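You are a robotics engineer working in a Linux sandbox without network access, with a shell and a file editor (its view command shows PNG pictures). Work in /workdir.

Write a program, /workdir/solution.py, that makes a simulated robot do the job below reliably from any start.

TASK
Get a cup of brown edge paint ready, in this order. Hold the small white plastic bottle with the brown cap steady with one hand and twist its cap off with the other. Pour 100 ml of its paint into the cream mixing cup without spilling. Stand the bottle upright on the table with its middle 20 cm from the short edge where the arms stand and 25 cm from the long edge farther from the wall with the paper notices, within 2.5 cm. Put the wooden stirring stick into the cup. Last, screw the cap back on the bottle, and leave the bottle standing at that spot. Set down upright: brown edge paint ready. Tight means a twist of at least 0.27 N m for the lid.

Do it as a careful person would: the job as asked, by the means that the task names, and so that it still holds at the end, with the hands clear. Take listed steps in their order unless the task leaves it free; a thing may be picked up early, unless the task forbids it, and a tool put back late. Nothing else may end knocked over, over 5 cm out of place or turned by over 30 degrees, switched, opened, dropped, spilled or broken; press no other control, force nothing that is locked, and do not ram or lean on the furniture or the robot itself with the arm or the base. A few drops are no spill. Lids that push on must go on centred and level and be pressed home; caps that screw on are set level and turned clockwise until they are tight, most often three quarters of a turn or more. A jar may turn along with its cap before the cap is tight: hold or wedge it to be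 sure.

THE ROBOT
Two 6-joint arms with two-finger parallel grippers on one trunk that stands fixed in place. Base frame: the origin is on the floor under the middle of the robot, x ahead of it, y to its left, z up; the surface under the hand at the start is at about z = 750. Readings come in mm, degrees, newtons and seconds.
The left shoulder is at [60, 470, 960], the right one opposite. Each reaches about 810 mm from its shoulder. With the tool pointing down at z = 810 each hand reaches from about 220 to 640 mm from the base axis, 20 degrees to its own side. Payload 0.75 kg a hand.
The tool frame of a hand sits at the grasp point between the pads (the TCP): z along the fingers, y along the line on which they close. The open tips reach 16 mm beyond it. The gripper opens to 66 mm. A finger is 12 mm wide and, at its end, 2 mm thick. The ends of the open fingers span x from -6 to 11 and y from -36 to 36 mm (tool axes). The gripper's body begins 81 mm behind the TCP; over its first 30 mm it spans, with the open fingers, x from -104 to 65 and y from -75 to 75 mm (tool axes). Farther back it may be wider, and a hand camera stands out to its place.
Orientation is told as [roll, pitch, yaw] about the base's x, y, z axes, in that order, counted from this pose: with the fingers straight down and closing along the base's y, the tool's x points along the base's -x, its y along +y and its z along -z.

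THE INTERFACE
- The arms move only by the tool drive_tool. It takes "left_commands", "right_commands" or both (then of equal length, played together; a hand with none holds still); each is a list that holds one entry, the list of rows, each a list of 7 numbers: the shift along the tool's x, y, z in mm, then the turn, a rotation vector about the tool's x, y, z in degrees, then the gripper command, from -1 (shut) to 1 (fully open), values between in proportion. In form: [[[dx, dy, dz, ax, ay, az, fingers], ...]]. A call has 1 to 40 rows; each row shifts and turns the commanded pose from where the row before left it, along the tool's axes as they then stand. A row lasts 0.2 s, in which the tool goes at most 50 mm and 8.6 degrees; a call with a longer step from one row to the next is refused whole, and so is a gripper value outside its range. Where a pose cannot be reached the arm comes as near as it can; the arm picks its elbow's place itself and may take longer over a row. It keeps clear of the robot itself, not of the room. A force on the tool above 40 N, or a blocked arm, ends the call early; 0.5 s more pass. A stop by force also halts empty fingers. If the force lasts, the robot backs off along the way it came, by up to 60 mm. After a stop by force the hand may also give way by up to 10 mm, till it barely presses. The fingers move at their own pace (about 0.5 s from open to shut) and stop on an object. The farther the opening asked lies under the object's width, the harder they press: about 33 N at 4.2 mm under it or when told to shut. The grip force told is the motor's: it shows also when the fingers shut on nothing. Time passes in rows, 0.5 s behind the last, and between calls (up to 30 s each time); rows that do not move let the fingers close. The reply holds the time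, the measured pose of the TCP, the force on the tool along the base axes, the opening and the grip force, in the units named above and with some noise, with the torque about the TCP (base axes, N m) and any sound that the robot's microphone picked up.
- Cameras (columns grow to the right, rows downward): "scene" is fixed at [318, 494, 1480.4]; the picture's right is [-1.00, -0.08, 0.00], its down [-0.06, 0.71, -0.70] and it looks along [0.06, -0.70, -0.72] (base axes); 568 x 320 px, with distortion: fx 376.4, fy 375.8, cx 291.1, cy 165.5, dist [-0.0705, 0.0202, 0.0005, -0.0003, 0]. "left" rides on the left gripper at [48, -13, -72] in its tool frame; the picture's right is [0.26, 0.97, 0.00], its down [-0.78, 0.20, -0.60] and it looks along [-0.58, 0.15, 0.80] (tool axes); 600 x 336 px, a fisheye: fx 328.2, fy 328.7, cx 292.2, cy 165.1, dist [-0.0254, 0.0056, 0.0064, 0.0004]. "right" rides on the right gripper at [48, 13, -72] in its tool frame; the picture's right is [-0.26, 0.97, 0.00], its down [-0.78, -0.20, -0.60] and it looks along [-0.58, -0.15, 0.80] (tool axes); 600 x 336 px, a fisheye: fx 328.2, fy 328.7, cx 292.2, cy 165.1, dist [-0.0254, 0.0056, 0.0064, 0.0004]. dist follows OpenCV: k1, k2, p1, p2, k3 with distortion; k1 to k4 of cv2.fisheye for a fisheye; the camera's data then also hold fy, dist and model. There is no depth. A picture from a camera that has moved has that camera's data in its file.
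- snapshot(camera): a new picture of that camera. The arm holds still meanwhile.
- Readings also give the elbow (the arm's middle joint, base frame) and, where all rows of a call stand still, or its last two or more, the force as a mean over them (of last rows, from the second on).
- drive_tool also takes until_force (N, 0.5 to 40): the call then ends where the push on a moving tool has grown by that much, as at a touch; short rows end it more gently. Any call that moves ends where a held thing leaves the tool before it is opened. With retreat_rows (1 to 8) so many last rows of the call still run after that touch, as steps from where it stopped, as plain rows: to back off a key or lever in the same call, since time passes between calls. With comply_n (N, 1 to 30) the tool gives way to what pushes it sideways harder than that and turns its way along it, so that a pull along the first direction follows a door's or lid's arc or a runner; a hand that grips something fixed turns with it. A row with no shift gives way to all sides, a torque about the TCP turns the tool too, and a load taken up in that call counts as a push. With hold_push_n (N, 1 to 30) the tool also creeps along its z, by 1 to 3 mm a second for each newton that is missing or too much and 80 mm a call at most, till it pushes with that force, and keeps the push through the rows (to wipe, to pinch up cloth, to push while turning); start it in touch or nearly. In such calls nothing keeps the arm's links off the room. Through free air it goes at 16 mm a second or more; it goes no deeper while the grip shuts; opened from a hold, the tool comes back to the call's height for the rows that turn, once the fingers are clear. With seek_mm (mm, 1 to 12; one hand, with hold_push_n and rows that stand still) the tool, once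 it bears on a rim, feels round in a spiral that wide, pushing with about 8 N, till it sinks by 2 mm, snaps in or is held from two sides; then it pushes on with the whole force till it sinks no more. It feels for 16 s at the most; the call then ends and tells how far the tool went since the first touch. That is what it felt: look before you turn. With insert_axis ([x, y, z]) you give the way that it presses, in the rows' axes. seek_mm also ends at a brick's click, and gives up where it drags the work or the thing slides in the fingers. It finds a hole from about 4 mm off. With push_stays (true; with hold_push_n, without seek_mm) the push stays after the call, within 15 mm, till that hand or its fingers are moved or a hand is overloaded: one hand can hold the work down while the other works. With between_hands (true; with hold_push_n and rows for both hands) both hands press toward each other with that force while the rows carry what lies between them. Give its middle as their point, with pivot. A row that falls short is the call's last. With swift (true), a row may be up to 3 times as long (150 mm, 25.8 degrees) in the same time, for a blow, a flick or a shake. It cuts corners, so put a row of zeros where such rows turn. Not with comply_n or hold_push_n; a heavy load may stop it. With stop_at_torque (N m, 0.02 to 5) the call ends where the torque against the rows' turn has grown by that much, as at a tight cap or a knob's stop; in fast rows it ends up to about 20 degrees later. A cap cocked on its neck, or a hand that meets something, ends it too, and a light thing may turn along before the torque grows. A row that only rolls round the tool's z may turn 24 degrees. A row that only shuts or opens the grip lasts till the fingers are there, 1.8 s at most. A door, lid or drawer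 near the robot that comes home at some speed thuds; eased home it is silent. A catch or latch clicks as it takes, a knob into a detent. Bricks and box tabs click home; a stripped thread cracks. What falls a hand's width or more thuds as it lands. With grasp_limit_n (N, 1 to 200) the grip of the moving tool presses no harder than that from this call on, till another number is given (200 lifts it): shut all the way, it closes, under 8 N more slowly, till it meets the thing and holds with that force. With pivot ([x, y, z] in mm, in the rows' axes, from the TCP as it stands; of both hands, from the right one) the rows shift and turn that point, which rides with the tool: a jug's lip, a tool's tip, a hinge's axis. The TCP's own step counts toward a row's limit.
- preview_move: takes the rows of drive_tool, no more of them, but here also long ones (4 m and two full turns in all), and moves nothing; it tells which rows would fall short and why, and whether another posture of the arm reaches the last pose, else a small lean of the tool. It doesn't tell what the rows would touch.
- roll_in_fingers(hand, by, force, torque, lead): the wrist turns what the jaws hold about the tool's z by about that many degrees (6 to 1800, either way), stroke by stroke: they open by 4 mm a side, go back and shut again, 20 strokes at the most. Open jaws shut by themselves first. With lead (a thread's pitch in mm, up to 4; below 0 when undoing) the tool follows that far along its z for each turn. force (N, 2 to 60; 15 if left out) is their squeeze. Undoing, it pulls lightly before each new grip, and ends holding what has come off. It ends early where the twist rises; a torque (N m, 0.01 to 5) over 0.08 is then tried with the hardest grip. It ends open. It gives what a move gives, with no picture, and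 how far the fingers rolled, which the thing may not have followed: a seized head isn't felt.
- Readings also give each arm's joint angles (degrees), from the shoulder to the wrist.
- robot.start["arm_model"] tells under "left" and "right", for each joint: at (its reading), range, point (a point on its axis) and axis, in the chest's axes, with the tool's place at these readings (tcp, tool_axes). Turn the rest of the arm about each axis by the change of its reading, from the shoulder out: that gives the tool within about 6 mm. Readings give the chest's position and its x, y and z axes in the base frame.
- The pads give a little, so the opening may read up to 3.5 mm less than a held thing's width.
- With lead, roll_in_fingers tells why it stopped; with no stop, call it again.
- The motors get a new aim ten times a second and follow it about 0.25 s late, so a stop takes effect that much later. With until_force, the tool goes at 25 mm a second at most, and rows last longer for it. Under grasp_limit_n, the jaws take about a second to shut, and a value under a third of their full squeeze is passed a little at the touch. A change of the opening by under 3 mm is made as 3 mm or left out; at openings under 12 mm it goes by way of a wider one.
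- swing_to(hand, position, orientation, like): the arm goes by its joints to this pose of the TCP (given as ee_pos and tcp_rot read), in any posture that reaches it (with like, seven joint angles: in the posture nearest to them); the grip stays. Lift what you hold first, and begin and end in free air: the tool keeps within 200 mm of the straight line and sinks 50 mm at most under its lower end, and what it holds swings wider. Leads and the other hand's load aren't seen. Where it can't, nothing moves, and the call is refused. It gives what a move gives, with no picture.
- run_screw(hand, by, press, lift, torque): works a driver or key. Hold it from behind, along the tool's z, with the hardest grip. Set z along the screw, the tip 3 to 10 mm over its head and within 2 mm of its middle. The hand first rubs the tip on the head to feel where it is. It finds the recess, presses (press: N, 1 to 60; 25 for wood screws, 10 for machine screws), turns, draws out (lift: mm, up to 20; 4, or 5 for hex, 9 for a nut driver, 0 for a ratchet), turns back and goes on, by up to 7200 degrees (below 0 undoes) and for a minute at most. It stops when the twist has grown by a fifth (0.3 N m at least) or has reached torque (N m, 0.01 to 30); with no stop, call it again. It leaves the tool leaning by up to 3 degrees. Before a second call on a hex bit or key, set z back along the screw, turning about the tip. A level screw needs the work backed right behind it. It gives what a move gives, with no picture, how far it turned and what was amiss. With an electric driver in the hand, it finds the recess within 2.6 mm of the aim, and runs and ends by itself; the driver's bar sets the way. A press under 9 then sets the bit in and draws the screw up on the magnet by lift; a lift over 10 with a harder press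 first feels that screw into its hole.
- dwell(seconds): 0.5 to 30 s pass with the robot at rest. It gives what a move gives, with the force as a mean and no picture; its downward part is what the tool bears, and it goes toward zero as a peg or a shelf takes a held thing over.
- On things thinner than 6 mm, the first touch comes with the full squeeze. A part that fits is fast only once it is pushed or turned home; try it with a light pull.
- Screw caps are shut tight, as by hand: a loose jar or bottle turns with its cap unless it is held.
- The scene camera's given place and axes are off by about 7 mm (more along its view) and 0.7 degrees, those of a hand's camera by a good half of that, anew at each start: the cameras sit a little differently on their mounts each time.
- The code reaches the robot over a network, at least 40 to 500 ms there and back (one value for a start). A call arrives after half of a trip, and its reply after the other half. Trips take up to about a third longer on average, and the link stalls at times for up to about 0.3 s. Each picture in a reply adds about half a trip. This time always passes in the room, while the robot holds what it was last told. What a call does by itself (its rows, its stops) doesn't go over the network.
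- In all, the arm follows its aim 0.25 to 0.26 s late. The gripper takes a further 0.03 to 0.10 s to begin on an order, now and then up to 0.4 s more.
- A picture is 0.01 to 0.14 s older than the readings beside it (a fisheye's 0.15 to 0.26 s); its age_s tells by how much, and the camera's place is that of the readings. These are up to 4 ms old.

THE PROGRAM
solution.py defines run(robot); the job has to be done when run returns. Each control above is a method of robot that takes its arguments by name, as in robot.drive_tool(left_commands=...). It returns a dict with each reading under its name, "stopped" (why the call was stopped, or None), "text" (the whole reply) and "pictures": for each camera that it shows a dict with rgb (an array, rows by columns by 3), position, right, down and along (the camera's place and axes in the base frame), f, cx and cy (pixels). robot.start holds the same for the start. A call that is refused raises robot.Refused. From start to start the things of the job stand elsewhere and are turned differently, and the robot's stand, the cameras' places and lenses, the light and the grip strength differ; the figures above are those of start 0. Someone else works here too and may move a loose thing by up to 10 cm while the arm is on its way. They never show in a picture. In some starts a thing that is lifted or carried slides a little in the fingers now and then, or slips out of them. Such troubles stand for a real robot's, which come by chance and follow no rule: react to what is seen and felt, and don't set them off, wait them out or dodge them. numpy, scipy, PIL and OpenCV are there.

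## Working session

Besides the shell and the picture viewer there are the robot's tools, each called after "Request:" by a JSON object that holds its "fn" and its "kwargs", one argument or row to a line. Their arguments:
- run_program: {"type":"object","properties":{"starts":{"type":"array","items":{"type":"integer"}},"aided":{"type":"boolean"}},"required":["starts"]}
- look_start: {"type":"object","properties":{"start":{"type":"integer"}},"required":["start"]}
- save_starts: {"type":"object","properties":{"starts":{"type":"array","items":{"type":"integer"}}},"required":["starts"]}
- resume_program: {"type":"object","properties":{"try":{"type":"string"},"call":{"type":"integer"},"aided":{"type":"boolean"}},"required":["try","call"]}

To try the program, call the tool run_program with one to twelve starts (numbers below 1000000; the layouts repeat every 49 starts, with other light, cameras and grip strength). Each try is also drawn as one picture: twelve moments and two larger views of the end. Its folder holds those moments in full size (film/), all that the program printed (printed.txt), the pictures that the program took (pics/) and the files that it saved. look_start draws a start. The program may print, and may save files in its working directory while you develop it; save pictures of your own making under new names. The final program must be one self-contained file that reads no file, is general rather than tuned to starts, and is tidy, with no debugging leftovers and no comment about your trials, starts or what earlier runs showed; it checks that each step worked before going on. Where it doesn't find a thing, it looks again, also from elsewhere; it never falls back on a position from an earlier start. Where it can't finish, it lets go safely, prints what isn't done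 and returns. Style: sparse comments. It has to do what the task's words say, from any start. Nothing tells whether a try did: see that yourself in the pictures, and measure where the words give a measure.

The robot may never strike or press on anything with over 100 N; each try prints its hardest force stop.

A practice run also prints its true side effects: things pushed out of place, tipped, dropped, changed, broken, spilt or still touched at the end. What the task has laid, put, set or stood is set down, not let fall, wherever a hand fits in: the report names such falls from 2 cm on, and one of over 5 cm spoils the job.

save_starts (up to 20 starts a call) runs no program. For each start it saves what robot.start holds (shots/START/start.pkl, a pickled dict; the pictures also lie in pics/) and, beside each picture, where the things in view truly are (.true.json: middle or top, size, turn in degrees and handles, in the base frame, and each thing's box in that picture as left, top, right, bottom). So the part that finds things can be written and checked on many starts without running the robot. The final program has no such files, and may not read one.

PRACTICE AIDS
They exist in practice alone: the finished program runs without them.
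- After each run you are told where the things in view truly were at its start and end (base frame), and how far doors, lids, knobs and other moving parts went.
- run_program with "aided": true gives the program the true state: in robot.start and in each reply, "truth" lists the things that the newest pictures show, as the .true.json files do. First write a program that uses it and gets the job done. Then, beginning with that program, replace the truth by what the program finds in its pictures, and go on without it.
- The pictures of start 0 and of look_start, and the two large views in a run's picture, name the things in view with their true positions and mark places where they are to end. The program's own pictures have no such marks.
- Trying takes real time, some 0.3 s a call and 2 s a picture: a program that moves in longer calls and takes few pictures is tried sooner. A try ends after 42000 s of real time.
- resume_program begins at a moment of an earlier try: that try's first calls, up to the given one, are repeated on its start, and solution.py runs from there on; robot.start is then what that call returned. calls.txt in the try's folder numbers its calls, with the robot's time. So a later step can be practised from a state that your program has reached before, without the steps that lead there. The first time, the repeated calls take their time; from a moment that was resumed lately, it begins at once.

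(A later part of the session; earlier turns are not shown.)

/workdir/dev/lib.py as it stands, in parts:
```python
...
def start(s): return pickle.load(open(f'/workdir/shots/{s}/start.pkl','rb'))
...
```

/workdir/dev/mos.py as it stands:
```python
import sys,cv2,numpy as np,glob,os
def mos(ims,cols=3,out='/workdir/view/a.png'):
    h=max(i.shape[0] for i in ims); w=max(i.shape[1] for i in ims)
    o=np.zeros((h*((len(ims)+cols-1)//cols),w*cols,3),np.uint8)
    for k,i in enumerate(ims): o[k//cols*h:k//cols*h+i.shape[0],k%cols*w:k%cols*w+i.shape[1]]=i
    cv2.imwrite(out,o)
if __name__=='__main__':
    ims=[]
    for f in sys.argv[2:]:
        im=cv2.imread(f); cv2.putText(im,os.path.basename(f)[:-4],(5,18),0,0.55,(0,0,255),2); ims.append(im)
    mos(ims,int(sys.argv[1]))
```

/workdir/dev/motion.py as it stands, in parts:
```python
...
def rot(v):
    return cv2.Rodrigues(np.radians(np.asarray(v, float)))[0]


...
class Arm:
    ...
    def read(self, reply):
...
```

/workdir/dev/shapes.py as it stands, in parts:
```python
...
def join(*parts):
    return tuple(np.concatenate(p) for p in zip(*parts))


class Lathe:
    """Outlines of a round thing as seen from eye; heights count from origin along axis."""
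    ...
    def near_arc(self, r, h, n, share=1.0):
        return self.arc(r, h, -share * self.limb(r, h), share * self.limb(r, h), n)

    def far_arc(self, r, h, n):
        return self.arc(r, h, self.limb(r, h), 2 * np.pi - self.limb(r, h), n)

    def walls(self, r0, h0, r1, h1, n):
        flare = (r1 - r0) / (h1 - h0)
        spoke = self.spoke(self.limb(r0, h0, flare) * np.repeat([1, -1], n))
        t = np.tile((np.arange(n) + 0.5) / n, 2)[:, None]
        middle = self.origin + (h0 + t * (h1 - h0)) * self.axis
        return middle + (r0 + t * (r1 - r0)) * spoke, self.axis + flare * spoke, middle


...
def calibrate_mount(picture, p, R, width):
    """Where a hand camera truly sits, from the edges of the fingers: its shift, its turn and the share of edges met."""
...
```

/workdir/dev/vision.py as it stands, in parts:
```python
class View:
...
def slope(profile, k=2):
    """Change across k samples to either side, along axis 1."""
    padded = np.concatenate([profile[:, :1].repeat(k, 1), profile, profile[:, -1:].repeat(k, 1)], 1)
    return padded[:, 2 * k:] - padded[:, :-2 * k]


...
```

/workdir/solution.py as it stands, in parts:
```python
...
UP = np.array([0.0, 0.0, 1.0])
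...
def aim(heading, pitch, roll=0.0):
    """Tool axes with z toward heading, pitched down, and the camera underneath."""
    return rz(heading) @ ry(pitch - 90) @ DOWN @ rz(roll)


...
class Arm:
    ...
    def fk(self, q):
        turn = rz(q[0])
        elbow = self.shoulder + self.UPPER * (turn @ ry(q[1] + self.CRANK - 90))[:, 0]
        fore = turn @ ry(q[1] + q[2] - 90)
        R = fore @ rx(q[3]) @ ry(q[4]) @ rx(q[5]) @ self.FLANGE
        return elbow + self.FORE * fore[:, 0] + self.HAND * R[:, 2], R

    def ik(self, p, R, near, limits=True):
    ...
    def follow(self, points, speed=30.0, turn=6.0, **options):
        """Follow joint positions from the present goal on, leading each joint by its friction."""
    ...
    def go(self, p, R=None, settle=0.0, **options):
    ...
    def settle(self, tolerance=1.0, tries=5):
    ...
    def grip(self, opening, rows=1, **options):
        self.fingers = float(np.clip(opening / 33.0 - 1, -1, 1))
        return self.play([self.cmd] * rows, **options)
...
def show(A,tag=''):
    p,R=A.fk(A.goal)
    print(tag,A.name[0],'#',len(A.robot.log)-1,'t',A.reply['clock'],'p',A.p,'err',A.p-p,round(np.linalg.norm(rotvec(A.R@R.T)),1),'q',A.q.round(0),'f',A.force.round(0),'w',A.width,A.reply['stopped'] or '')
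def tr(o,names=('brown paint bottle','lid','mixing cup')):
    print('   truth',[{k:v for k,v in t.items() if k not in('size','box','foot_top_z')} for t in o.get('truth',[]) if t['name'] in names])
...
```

View /workdir/view/a.png

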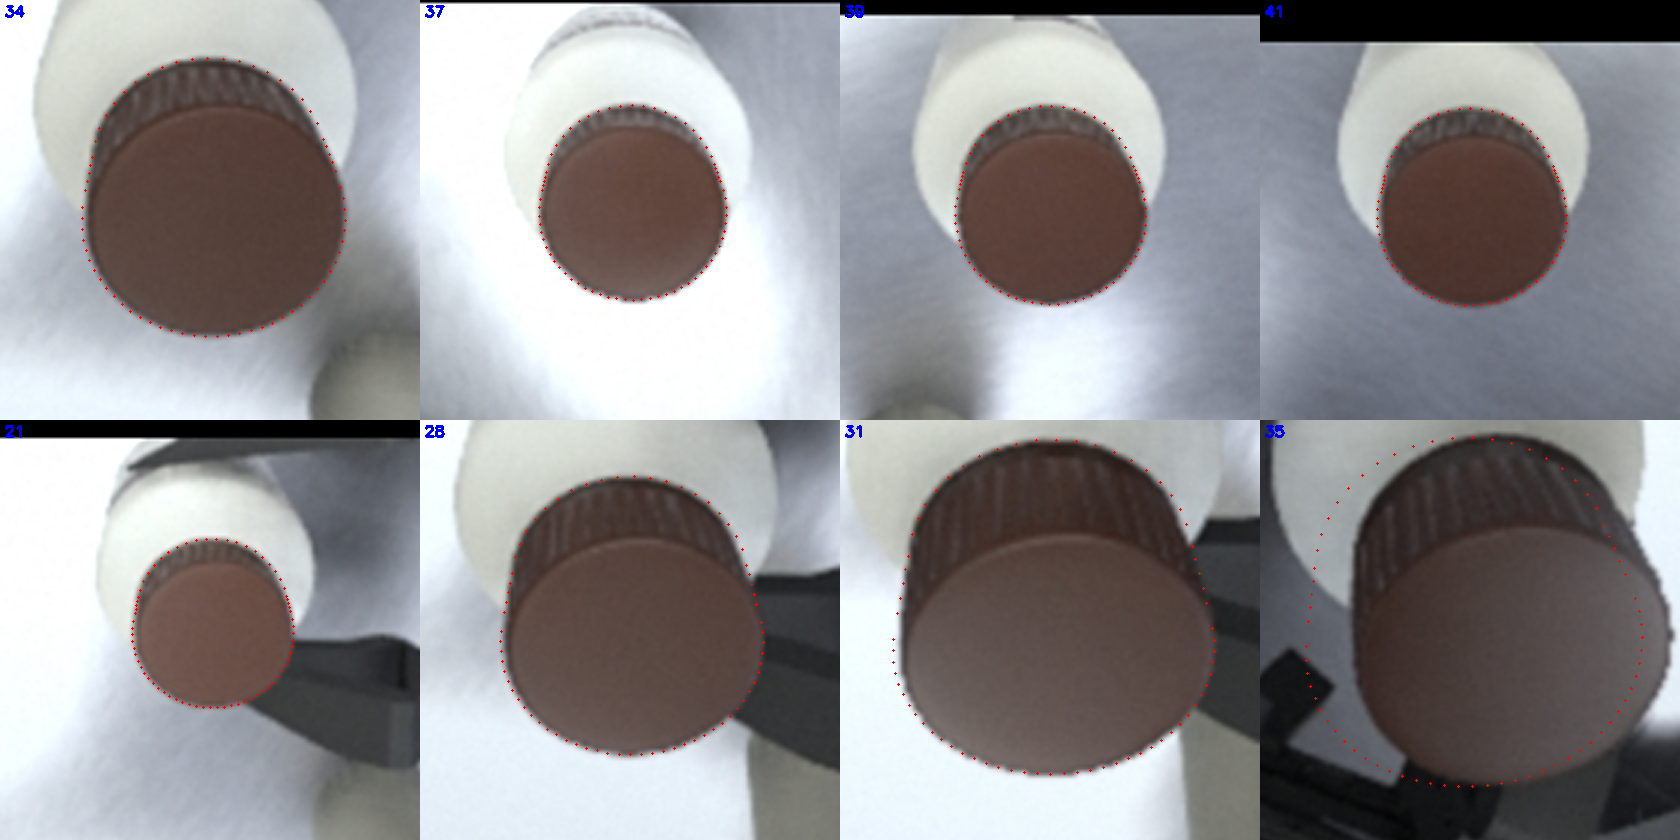

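```bash
cd /workdir; cat > dev/x3.py <<'E'
def colour(p): return np.linalg.norm(slope(p),axis=-1)/1.7
def capfit(v,c0):
    def shape(x):
        L=Lathe(x[:3],UP,v.eye)
        return join(L.far_arc(16.3,8,40),L.walls(16.8,-8,16.8,6,5),L.near_arc(16.8,-8-x[3],20))
    x,met,seen=fit(v,shape,[*c0,1],[20,20,20,3],(14,8,5,3,2,2),colour); print('cap',x,met.mean()); return x[:3]
def body(robot):
    L,R=Arm(robot,'left'),Arm(robot,'right')
    cal={A.name:calibrate_mount(robot.start['pictures'][A.name],A.p,A.R,A.width)[:2] for A in(L,R)}; cal['scene']=((0,0,0),(0,0,0))
    def snap(*cs):
        for c in cs: o=robot.snapshot(camera=c)
        tr(o,('brown paint bottle','lid')); return View(o['pictures'][c],*cal[c])
    B=np.array([400-5,-135-3.5,838.]); C=np.array([480,-2,840.])
    R.follow([np.array([10,0,90,0,90,0.])])
    G=aim(-55,12); pre=B-90*G[:,2]
    q1=L.ik(pre+[0,0,130],G,np.array([0,0,0,0,-30,0.]))
    qa=q1.copy(); qa[3]=0; qa[5]=0; qa[4]=-25; qb=L.goal.copy(); qb[3]=0
    L.follow([qb,qa,q1])
    L.go(pre,G,settle=1); snap('left')
    L.go(B-45*G[:,2],G,settle=1); snap('left')
    L.go(B+3*G[:,2],G,settle=1,speed=10)
    L.grip(0); show(L); snap('left')
    c=np.array([t['centre'] for t in L.reply['truth'] if t['name']=='lid'][0])
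    q=R.ik(c+[0,0,110],aim(45,90),R.goal); q[5]=160; R.follow([q],turn=8); R.settle(); show(R); c=capfit(snap('right'),c)
    G=R.fk(R.goal)[1]
    R.go(c-G@[1.5,0,40],settle=1); show(R); c=capfit(snap('right'),c)
    R.go(c-G@[1.5,0,7],settle=.7,speed=8); show(R); c=capfit(snap('right'),c); print((c-R.p)@R.R)
    R.grip(0); show(R); snap('left','right')
    for i in range(11):
        q=R.goal.copy(); q[5]-=30; R.follow([q]); show(R); show(L); print(R.reply['right_torque'],[l for l in R.reply['text'].split('\n') if 'sound' in l or 'hear' in l]); tr(R.reply,('brown paint bottle','lid'))
    snap('left','right')
    for i in range(4):
        R.go(R.fk(R.goal)[0]+[0,0,6]); show(R); tr(R.reply,('brown paint bottle','lid'))
    snap('left','right')
E
cat dev/{motion,vision,shapes,logw,x3}.py > solution.py
cat > dev/pr.sh <<'E'
d=$(ls -d /workdir/runs/*/ | tail -1); [ -n "$1" ] && d=$(ls -d /workdir/runs/$1*/|head -1); echo $d; sed -e "s/'name': //g; s/'centre': //g; s/brown paint bottle/B/g; s/\.0\([],]\)/\1/g; s/'//g" $d/printed.txt
E
```

```text
(no output)
```

Request:
{"fn": "run_program", "kwargs": {
  "starts": [0],
  "aided": true
}}

```text
start 0: the program ran to its end; ended at 69 s after 57 calls; force stops 0; side effects: brown bottle is still touched; brown bottle/cap is still touched; picture: runs/009_start0/film.png
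truly, at the start (base frame, mm): brown paint bottle middle [400.0, -135.0, 824.0], turned -90.0 degrees; mixing cup middle [480.0, -2.0, 795.0], turned -35.0 degrees; steel table top [830.0, -220.0, 750.0], turned -90.0 degrees; stirring stick middle [256.0, 54.0, 752.0], turned 70.0 degrees; lid middle [400.0, -135.0, 893.0], turned -90.0 degrees; leather tab middle [382.0, -270.0, 754.0], turned 33.0 degrees; leather tab middle [419.0, -258.0, 758.0], turned 1.0 degrees; leather tab middle [370.0, -275.0, 752.0], turned 75.0 degrees; leather tab middle [339.0, -272.0, 751.0], turned -40.0 degrees; leather tab middle [347.0, -286.0, 753.0], turned -79.0 degrees; leather tab middle [409.0, -277.0, 757.0], turned 5.0 degrees; leather tab middle [378.0, -317.0, 761.0], turned 74.0 degrees; leather tab middle [399.0, -224.0, 751.0], turned -45.0 degrees; leather tab middle [416.0, -268.0, 756.0], turned -33.0 degrees; leather tab middle [408.0, -299.0, 758.0], turned -36.0 degrees; leather tab middle [365.0, -298.0, 751.0], turned -96.0 degrees
truly, at the end (base frame, mm): brown paint bottle middle [400.0, -137.0, 833.0], turned -89.0 degrees; mixing cup middle [480.0, -2.0, 795.0], turned -35.0 degrees; steel table top [830.0, -220.0, 750.0], turned -90.0 degrees; stirring stick middle [256.0, 54.0, 752.0], turned 70.0 degrees; lid middle [403.0, -137.0, 921.0], turned -120.0 degrees; leather tab middle [399.0, -224.0, 751.0], turned -45.0 degrees; leather tab middle [419.0, -258.0, 758.0], turned 1.0 degrees; leather tab middle [426.0, -253.0, 753.0], turned 3.0 degrees; leather tab middle [416.0, -268.0, 756.0], turned -33.0 degrees; leather tab middle [435.0, -264.0, 751.0], turned -13.0 degrees; leather tab middle [382.0, -270.0, 754.0], turned 33.0 degrees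; leather tab middle [462.0, -256.0, 752.0], turned 7.0 degrees; leather tab middle [461.0, -260.0, 756.0], turned 33.0 degrees; leather tab middle [408.0, -271.0, 752.0], turned 15.0 degrees; leather tab middle [445.0, -270.0, 758.0], turned -39.0 degrees; leather tab middle [416.0, -274.0, 754.0], turned 3.0 degrees
truly, parts that move: pink paint box flap turns from 0 (shut) to 115 (open) degrees: -0 at the start, -0 to -0 on the way, -0 at the end
 [ 404.1 -135.8  907.4] err [ 1.82 -2.22  4.27] 0.9 q [  44.   27.   80.    0.   71. -140.] f [13. 11.  4.] w 31.9 
 l # 48 t 23.1 p [ 396.5 -140.9  837.1] err [-0.18  0.   -0.28] 0.4 q [-64.  56.  77. -17. -31.  13.] f [ 2. -2. -5.] w 50.9 
[-0.35, 0.27, -0.02] []
   truth [{'name': 'brown paint bottle', 'centre': [401.0, -136.0, 832.0], 'yaw': -89.0, 'tilt': 3}, {'name': 'lid', 'centre': [404.0, -138.0, 905.0], 'yaw': -150.0, 'tilt': 3}]
 r # 49 t 65.2 p [ 404.  -135.9  907.7] err [ 1.72 -2.32  4.57] 1.1 q [  44.   27.   80.    0.   71. -170.] f [ 4.  3. -1.] w 31.9 
 l # 49 t 23.1 p [ 396.5 -140.9  837.1] err [-0.18  0.   -0.28] 0.4 q [-64.  56.  77. -17. -31.  13.] f [ 2. -2. -5.] w 50.9 
[0.22, -0.12, -0.07] []
   truth [{'name': 'brown paint bottle', 'centre': [401.0, -136.0, 832.0], 'yaw': -89.0, 'tilt': 3}, {'name': 'lid', 'centre': [404.0, -139.0, 905.0], 'yaw': -120.0, 'tilt': 2}]
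   truth [{'name': 'brown paint bottle', 'centre': [401.0, -136.0, 832.0], 'yaw': -89.0, 'tilt': 3}, {'name': 'lid', 'centre': [404.0, -139.0, 905.0], 'yaw': -120.0, 'tilt': 2}]
 r # 52 t 66.4 p [ 403.8 -135.3  913.4] err [ 1.52 -1.72  4.27] 0.5 q [  44.   27.   79.   -0.   73. -170.] f [-5. -5. -7.] w 31.9 
   truth [{'name': 'brown paint bottle', 'centre': [400.0, -136.0, 832.0], 'yaw': -89.0, 'tilt': 3}, {'name': 'lid', 'centre': [403.0, -138.0, 911.0], 'yaw': -120.0, 'tilt': 2}]
 r # 53 t 67.3 p [ 403.5 -135.8  916.5] err [ 1.22 -2.22  1.37] 0.3 q [  44.   27.   79.   -0.   74. -170.] f [-2. -4. -8.] w 31.9 
   truth [{'name': 'brown paint bottle', 'centre': [400.0, -137.0, 833.0], 'yaw': -89.0, 'tilt': 3}, {'name': 'lid', 'centre': [403.0, -138.0, 914.0], 'yaw': -120.0, 'tilt': 3}]
 r # 54 t 68.2 p [ 404.2 -134.3  922.6] err [ 1.92 -0.72  1.47] 0.3 q [  44.   27.   78.    0.   75. -170.] f [-0. -2. -8.] w 31.9 
   truth [{'name': 'brown paint bottle', 'centre': [400.0, -137.0, 833.0], 'yaw': -89.0, 'tilt': 3}, {'name': 'lid', 'centre': [404.0, -137.0, 920.0], 'yaw': -120.0, 'tilt': 3}]
 r # 55 t 69.0 p [ 403.8 -134.4  923.5] err [ 1.52 -0.82 -3.63] 0.3 q [  44.   27.   77.    0.   75. -170.] f [ 0. -1. -9.] w 31.9 
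   truth [{'name': 'brown paint bottle', 'centre': [400.0, -137.0, 833.0], 'yaw': -89.0, 'tilt': 3}, {'name': 'lid', 'centre': [403.0, -137.0, 921.0], 'yaw': -120.0, 'tilt': 3}]
   truth [{'name': 'brown paint bottle', 'centre': [400.0, -137.0, 833.0], 'yaw': -89.0, 'tilt': 3}, {'name': 'lid', 'centre': [403.0, -137.0, 921.0], 'yaw': -120.0, 'tilt': 3}]
```

```bash
cd /workdir; sh dev/pr.sh | head -52;  python3 dev/mos.py 3 $(ls $(ls -d runs/*/|tail -1)pics/*.png | tail -6)
```

```text
/workdir/runs/009_start0/
   truth [{B, [400, -135, 824], yaw: -90, tilt: 0}, {lid, [400, -135, 893], yaw: -90, tilt: 0}]
   truth [{B, [400, -135, 824], yaw: -90, tilt: 0}, {lid, [400, -135, 893], yaw: -90, tilt: 0}]
 l # 18 t 23.1 p [ 396.5 -140.9  837.1] err [-0.18  0.   -0.28] 0.4 q [-64.  56.  77. -17. -31.  13.] f [ 2. -2. -5.] w 50.9 
   truth [{B, [400, -135, 825], yaw: -90, tilt: 0}, {lid, [401, -134, 894], yaw: -90, tilt: 0}]
 r # 25 t 32.2 p [ 400.7 -134.2 1006.1] err [-0.3 -0.2  2.1] 0.3 q [ 44.  24.  66.   0.  89. 160.] f [0. 0. 5.] w 66.1 
   truth [{B, [400, -136, 828], yaw: -90, tilt: 1}, {lid, [401, -135, 898], yaw: -90, tilt: 1}]
cap [ 405.11 -132.72  897.75    0.6 ] 0.9
 r # 27 t 33.9 p [ 404.7 -133.7  937. ] err [ 0.23  0.38 -0.75] 0.3 q [ 44.  27.  76.   0.  77. 160.] f [1. 2. 6.] w 66.1 
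   truth [{B, [400, -136, 829], yaw: -90, tilt: 1}, {lid, [401, -136, 899], yaw: -90, tilt: 1}]
cap [ 402.92 -132.23  896.13    2.34] 0.9857142857142858
 r # 34 t 40.2 p [ 402.4 -133.8  903.4] err [ 0.12 -0.22  0.27] 0.3 q [ 44.  28.  80.   0.  72. 160.] f [12. 12. -1.] w 66.1 
   truth [{B, [400, -137, 831], yaw: -90, tilt: 1}, {lid, [401, -136, 900], yaw: -90, tilt: 1}]
cap [ 400.93 -132.51  899.01    3.03] 0.9142857142857143
[ 0.51 -1.87  4.4 ]
 r # 36 t 41.4 p [ 401.9 -133.4  903.4] err [-0.38  0.18  0.27] 0.5 q [ 44.  28.  80.   0.  72. 160.] f [14. 14.  0.] w 31.9 
   truth [{B, [401, -136, 831], yaw: -89, tilt: 1}, {lid, [402, -136, 901], yaw: -89, tilt: 1}]
 r # 39 t 43.9 p [ 401.2 -133.6  903.9] err [-1.08 -0.02  0.77] 0.7 q [ 44.  28.  80.   1.  72. 130.] f [14. 16.  1.] w 31.9 
 l # 39 t 23.1 p [ 396.5 -140.9  837.1] err [-0.18  0.   -0.28] 0.4 q [-64.  56.  77. -17. -31.  13.] f [ 2. -2. -5.] w 50.9 
[-0.44, 0.3, -0.04] []
   truth [{B, [401, -136, 831], yaw: -90, tilt: 0}, {lid, [401, -136, 901], yaw: -60, tilt: 0}]
 r # 40 t 45.9 p [ 400.7 -134.1  904.4] err [-1.58 -0.52  1.27] 0.6 q [ 44.  28.  80.   0.  72. 100.] f [ 0.  2. -0.] w 31.9 
 l # 40 t 23.1 p [ 396.5 -140.9  837.1] err [-0.18  0.   -0.28] 0.4 q [-64.  56.  77. -17. -31.  13.] f [ 2. -2. -5.] w 50.9 
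[-0.11, 0.16, -0.05] []
   truth [{B, [401, -136, 831], yaw: -90, tilt: 1}, {lid, [401, -137, 902], yaw: -30, tilt: 1}]
 r # 41 t 48.1 p [ 401.4 -134.5  904.9] err [-0.88 -0.92  1.77] 0.7 q [44. 28. 80.  1. 72. 70.] f [8. 8. 1.] w 31.9 
 l # 41 t 23.1 p [ 396.5 -140.9  837.1] err [-0.18  0.   -0.28] 0.4 q [-64.  56.  77. -17. -31.  13.] f [ 2. -2. -5.] w 50.9 
[-0.49, 0.49, -0.1] []
   truth [{B, [402, -136, 832], yaw: -90, tilt: 1}, {lid, [401, -137, 902], yaw: 0, tilt: 1}]
 r # 42 t 50.1 p [ 402.1 -135.7  905. ] err [-0.18 -2.12  1.87] 0.6 q [44. 28. 80.  0. 72. 40.] f [3. 4. 1.] w 31.9 
 l # 42 t 23.1 p [ 396.5 -140.9  837.1] err [-0.18  0.   -0.28] 0.4 q [-64.  56.  77. -17. -31.  13.] f [ 2. -2. -5.] w 50.9 
[-0.42, 0.31, -0.11] []
   truth [{B, [402, -136, 831], yaw: -90, tilt: 2}, {lid, [402, -138, 902], yaw: 30, tilt: 2}]
 r # 43 t 52.4 p [ 402.9 -136.3  905.4] err [ 0.62 -2.72  2.27] 0.5 q [44. 28. 80. -0. 72. 10.] f [4. 5. 0.] w 31.9 
 l # 43 t 23.1 p [ 396.5 -140.9  837.1] err [-0.18  0.   -0.28] 0.4 q [-64.  56.  77. -17. -31.  13.] f [ 2. -2. -5.] w 50.9 
[-0.46, 0.37, -0.1] []
   truth [{B, [402, -136, 831], yaw: -89, tilt: 3}, {lid, [403, -139, 903], yaw: 60, tilt: 3}]
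 r # 44 t 54.6 p [ 403.4 -136.6  905.9] err [ 1.12 -3.02  2.77] 0.4 q [ 44.  28.  80.  -0.  72. -20.] f [ 1.  1. -2.] w 31.9 
 l # 44 t 23.1 p [ 396.5 -140.9  837.1] err [-0.18  0.   -0.28] 0.4 q [-64.  56.  77. -17. -31.  13.] f [ 2. -2. -5.] w 50.9 
[-0.1, -0.13, -0.09] []
   truth [{B, [401, -136, 832], yaw: -89, tilt: 3}, {lid, [404, -139, 903], yaw: 90, tilt: 3}]
 r # 45 t 56.8 p [ 403.6 -136.6  906.1] err [ 1.32 -3.02  2.97] 0.5 q [ 44.  28.  80.  -0.  72. -50.] f [ 8.  6. -1.] w 31.9 
 l # 45 t 23.1 p [ 396.5 -140.9  837.1] err [-0.18  0.   -0.28] 0.4 q [-64.  56.  77. -17. -31.  13.] f [ 2. -2. -5.] w 50.9 
[-0.25, -0.03, -0.1] []
   truth [{B, [401, -136, 832], yaw: -89, tilt: 3}, {lid, [404, -139, 903], yaw: 120, tilt: 3}]
 r # 46 t 58.8 p [ 403.7 -136.5  906.5] err [ 1.42 -2.92  3.37] 0.6 q [ 44.  27.  80.  -0.  72. -80.] f [ 7.  5. -0.] w 31.9 
 l # 46 t 23.1 p [ 396.5 -140.9  837.1] err [-0.18  0.   -0.28] 0.4 q [-64.  56.  77. -17. -31.  13.] f [ 2. -2. -5.] w 50.9 
[-0.12, 0.02, -0.06] []
   truth [{B, [400, -136, 832], yaw: -89, tilt: 3}, {lid, [403, -139, 904], yaw: 150, tilt: 3}]
 r # 47 t 61.0 p [ 403.9 -136.3  907.2] err [ 1.62 -2.72  4.07] 0.7 q [  44.   27.   80.    0.   72. -110.] f [9. 7. 2.] w 31.9 
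 l # 47 t 23.1 p [ 396.5 -140.9  837.1] err [-0.18  0.   -0.28] 0.4 q [-64.  56.  77. -17. -31.  13.] f [ 2. -2. -5.] w 50.9 
[-0.17, 0.06, -0.04] []
```

View /workdir/view/a.png

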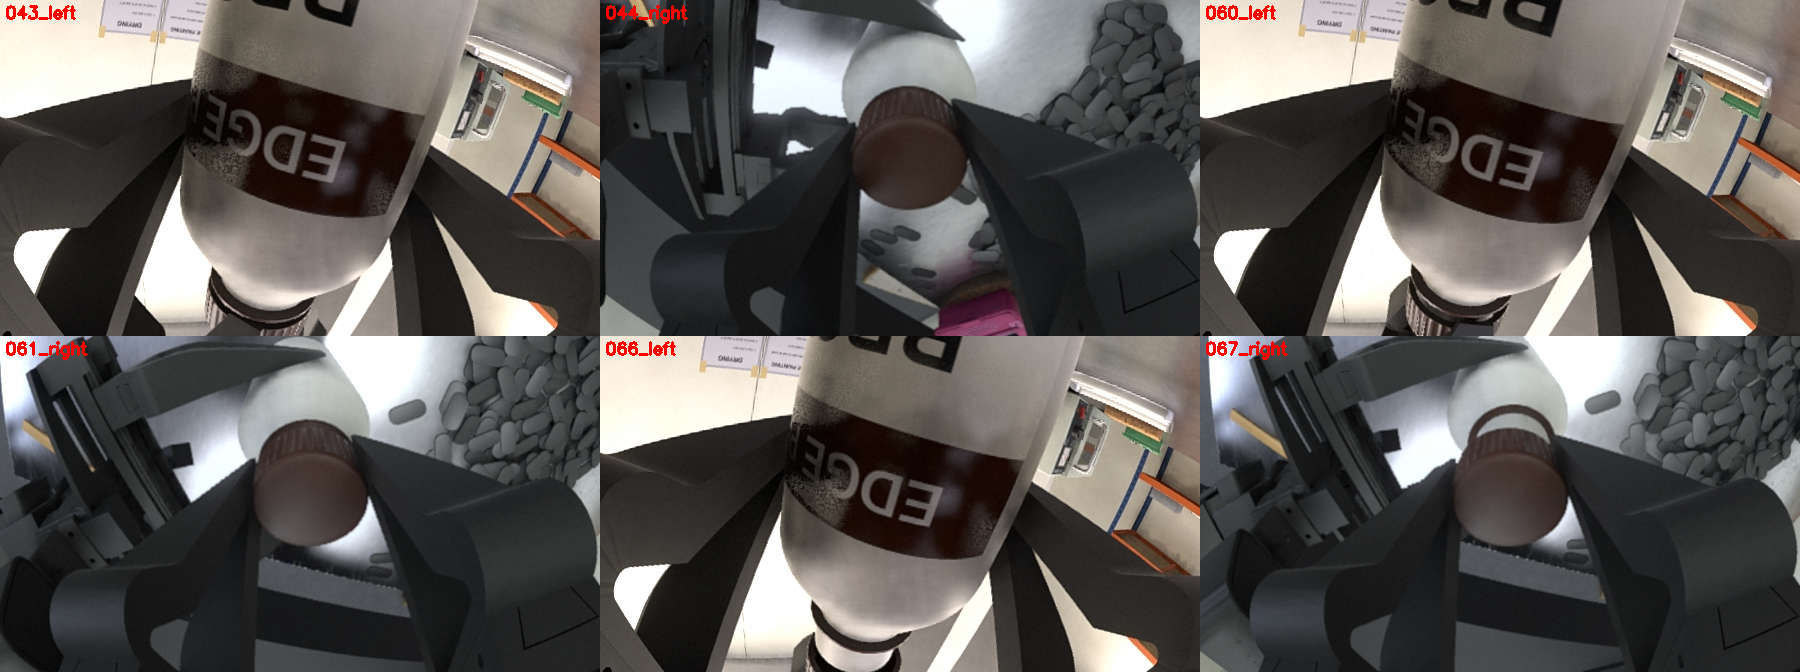

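```bash
cd /workdir; cat > dev/t3.py <<'E'
PARTS=['motion','vision','shapes']; exec(open('/workdir/dev/env.py').read())
log=pickle.load(open(glob.glob(f'/workdir/runs/{sys.argv[1]}*/log.pkl')[0],'rb')); n=sys.argv[2]
class R_: start=log[0][2]
A=Arm(R_,n); cp,cR=A.p.copy(),A.R.copy()
for i,(name,k,o) in enumerate(log):
    if name!='drive_tool': continue
    for r in k.get(n+'_commands',[[]])[0]: cp=cp+cR@r[:3]; cR=cR@rot(r[3:6])
    A.read(o); qc=A.ik(cp,cR,A.q,False)
    if int(sys.argv[3])<=i<=int(sys.argv[4]): print(i,o['clock'],'*' if n+'_commands' in k else ' ',A.p,'cmd',cp.round(1),'e',A.q-qc,A.force.round(0))
E
python3 dev/t3.py 009 left 2 42
```

```text
2 7.6 * [344.7 -65.6 989.5] cmd [343.7 -66.  979.9] e [ 0.19 -0.87 -0.12  0.46  0.22 -0.16] [1. 1. 5.]
3 9.6 * [345.2 -68.  855.6] cmd [344.7 -68.5 852.5] e [ 0.1  -0.6   0.18 -0.01  0.65  0.14] [-6. 12.  9.]
4 10.4 * [344.5 -66.1 853.4] cmd [343.8 -65.8 866.5] e [ 0.07  1.5  -0.71 -0.07  0.53  0.16] [  7. -12.  -8.]
5 11.2 * [344.5 -65.7 853.8] cmd [344.1 -66.4 870.8] e [ 0.09  1.84 -0.6  -0.    0.38  0.13] [  7. -11. -12.]
6 12.1 * [344.5 -65.7 855.8] cmd [343.7 -66.7 871.9] e [ 0.08  1.97 -0.51  0.   -0.42  0.12] [  6. -13. -14.]
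7 12.9 * [344.5 -65.6 856.3] cmd [345.  -70.  876.7] e [ 0.1   1.78  0.22 -0.16  0.01  0.32] [-0.  0. -8.]
9 14.4 * [ 368.9 -102.4  855.4] cmd [ 371.1 -103.2  849.9] e [-0.14 -0.89  0.74  0.04 -0.14 -0.31] [-8. 16.  7.]
10 15.3 * [ 370.3 -102.6  847.4] cmd [ 372.3 -102.9  842.2] e [-0.13 -0.84  0.61  0.11  0.06 -0.31] [-9. 16.  7.]
12 17.4 * [ 397.1 -141.5  836.4] cmd [ 398.8 -140.6  831.8] e [-0.13 -0.63  0.3   0.07  0.26 -0.32] [-10.  19.   8.]
13 18.2 * [ 397.3 -140.3  834.2] cmd [ 398.5 -140.   846.9] e [-0.05  1.33 -0.61  0.17  0.33 -0.25] [  6. -13.  -8.]
14 19.1 * [ 397.  -140.   833.8] cmd [ 395.7 -142.   851.4] e [ 0.2   1.56 -0.64 -0.22  0.97  0.33] [ 10. -17. -10.]
15 19.9 * [ 395.9 -140.2  834.4] cmd [ 395.1 -143.2  855.3] e [ 0.14  1.75 -0.45 -0.59  0.82  0.54] [  9. -17. -10.]
16 20.8 * [ 395.3 -141.3  836. ] cmd [ 397.  -146.9  864.7] e [ 0.13  1.91  0.41 -0.01  0.7   0.23] [-1.  3. -7.]
17 21.6 * [ 396.1 -140.8  836.2] cmd [ 398.  -146.1  864.4] e [ 0.04  2.04  0.36 -0.17  0.16  0.33] [ 0.  2. -8.]
18 23.1 * [ 396.5 -140.9  837.1] cmd [ 398.  -146.1  864.4] e [ 0.    1.97  0.29 -0.66  0.25  0.64] [ 2. -2. -5.]
20 27.9   [ 396.2 -141.7  839.2] cmd [ 398.  -146.1  864.4] e [-0.07  1.84  0.21 -0.8   0.23  0.73] [ 2. -3. -8.]
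21 28.7   [ 396.2 -141.8  839.5] cmd [ 398.  -146.1  864.4] e [-0.07  1.81  0.2  -0.83  0.27  0.76] [ 2. -3. -8.]
22 29.5   [ 396.4 -141.8  840.1] cmd [ 398.  -146.1  864.4] e [-0.05  1.78  0.21 -0.76  0.2   0.71] [ 2. -3. -8.]
23 30.3   [ 396.4 -141.9  840.4] cmd [ 398.  -146.1  864.4] e [-0.02  1.75  0.21 -0.53  0.26  0.52] [ 2. -3. -9.]
24 31.4   [ 396.4 -142.   840.5] cmd [ 398.  -146.1  864.4] e [-0.06  1.75  0.17 -0.81  0.27  0.74] [ 2. -4. -8.]
25 32.2   [ 396.4 -142.1  840.8] cmd [ 398.  -146.1  864.4] e [-0.07  1.73  0.15 -0.84  0.31  0.77] [ 2. -4. -8.]
27 33.9   [ 396.3 -142.4  841.3] cmd [ 398.  -146.1  864.4] e [-0.06  1.72  0.13 -0.6   0.27  0.58] [ 2. -4. -8.]
29 36.1   [ 396.5 -142.5  842.1] cmd [ 398.  -146.1  864.4] e [-0.08  1.65  0.09 -0.88  0.34  0.81] [ 3. -5. -7.]
30 36.9   [ 396.5 -142.6  842.3] cmd [ 398.  -146.1  864.4] e [-0.05  1.66  0.09 -0.58  0.26  0.56] [ 2. -5. -9.]
31 37.8   [ 396.5 -142.7  842.6] cmd [ 398.  -146.1  864.4] e [-0.05  1.63  0.08 -0.61  0.3   0.59] [ 3. -4. -8.]
32 38.6   [ 396.4 -142.7  843.1] cmd [ 398.  -146.1  864.4] e [-0.06  1.56  0.12 -0.65  0.33  0.62] [ 2. -5. -8.]
33 39.4   [ 396.4 -142.8  843.3] cmd [ 398.  -146.1  864.4] e [-0.07  1.54  0.1  -0.67  0.36  0.65] [ 3. -4. -8.]
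34 40.2   [ 396.4 -142.8  843.5] cmd [ 398.  -146.1  864.4] e [-0.11  1.52  0.09 -0.94  0.35  0.86] [ 2. -5. -7.]
36 41.4   [ 396.9 -142.5  843.4] cmd [ 398.  -146.1  864.4] e [-0.04  1.53  0.1  -0.78  0.35  0.63] [ 2. -4. -8.]
39 43.9   [ 397.  -142.5  843.6] cmd [ 398.  -146.1  864.4] e [-0.01  1.51  0.11 -0.69  0.38  1.24] [ 2. -4. -7.]
40 45.9   [ 397.  -142.6  843.7] cmd [ 398.  -146.1  864.4] e [-0.    1.52  0.09 -0.57  0.37  1.67] [-1.  2. -6.]
41 48.1   [ 397.6 -142.4  843.8] cmd [ 398.  -146.1  864.4] e [ 0.06  1.52  0.06 -0.48  0.38  1.77] [ 1. -1. -6.]
42 50.1   [ 397.8 -142.2  843.6] cmd [ 398.  -146.1  864.4] e [ 0.1   1.5   0.08 -0.45  0.51  1.65] [ 1. -1. -5.]
```

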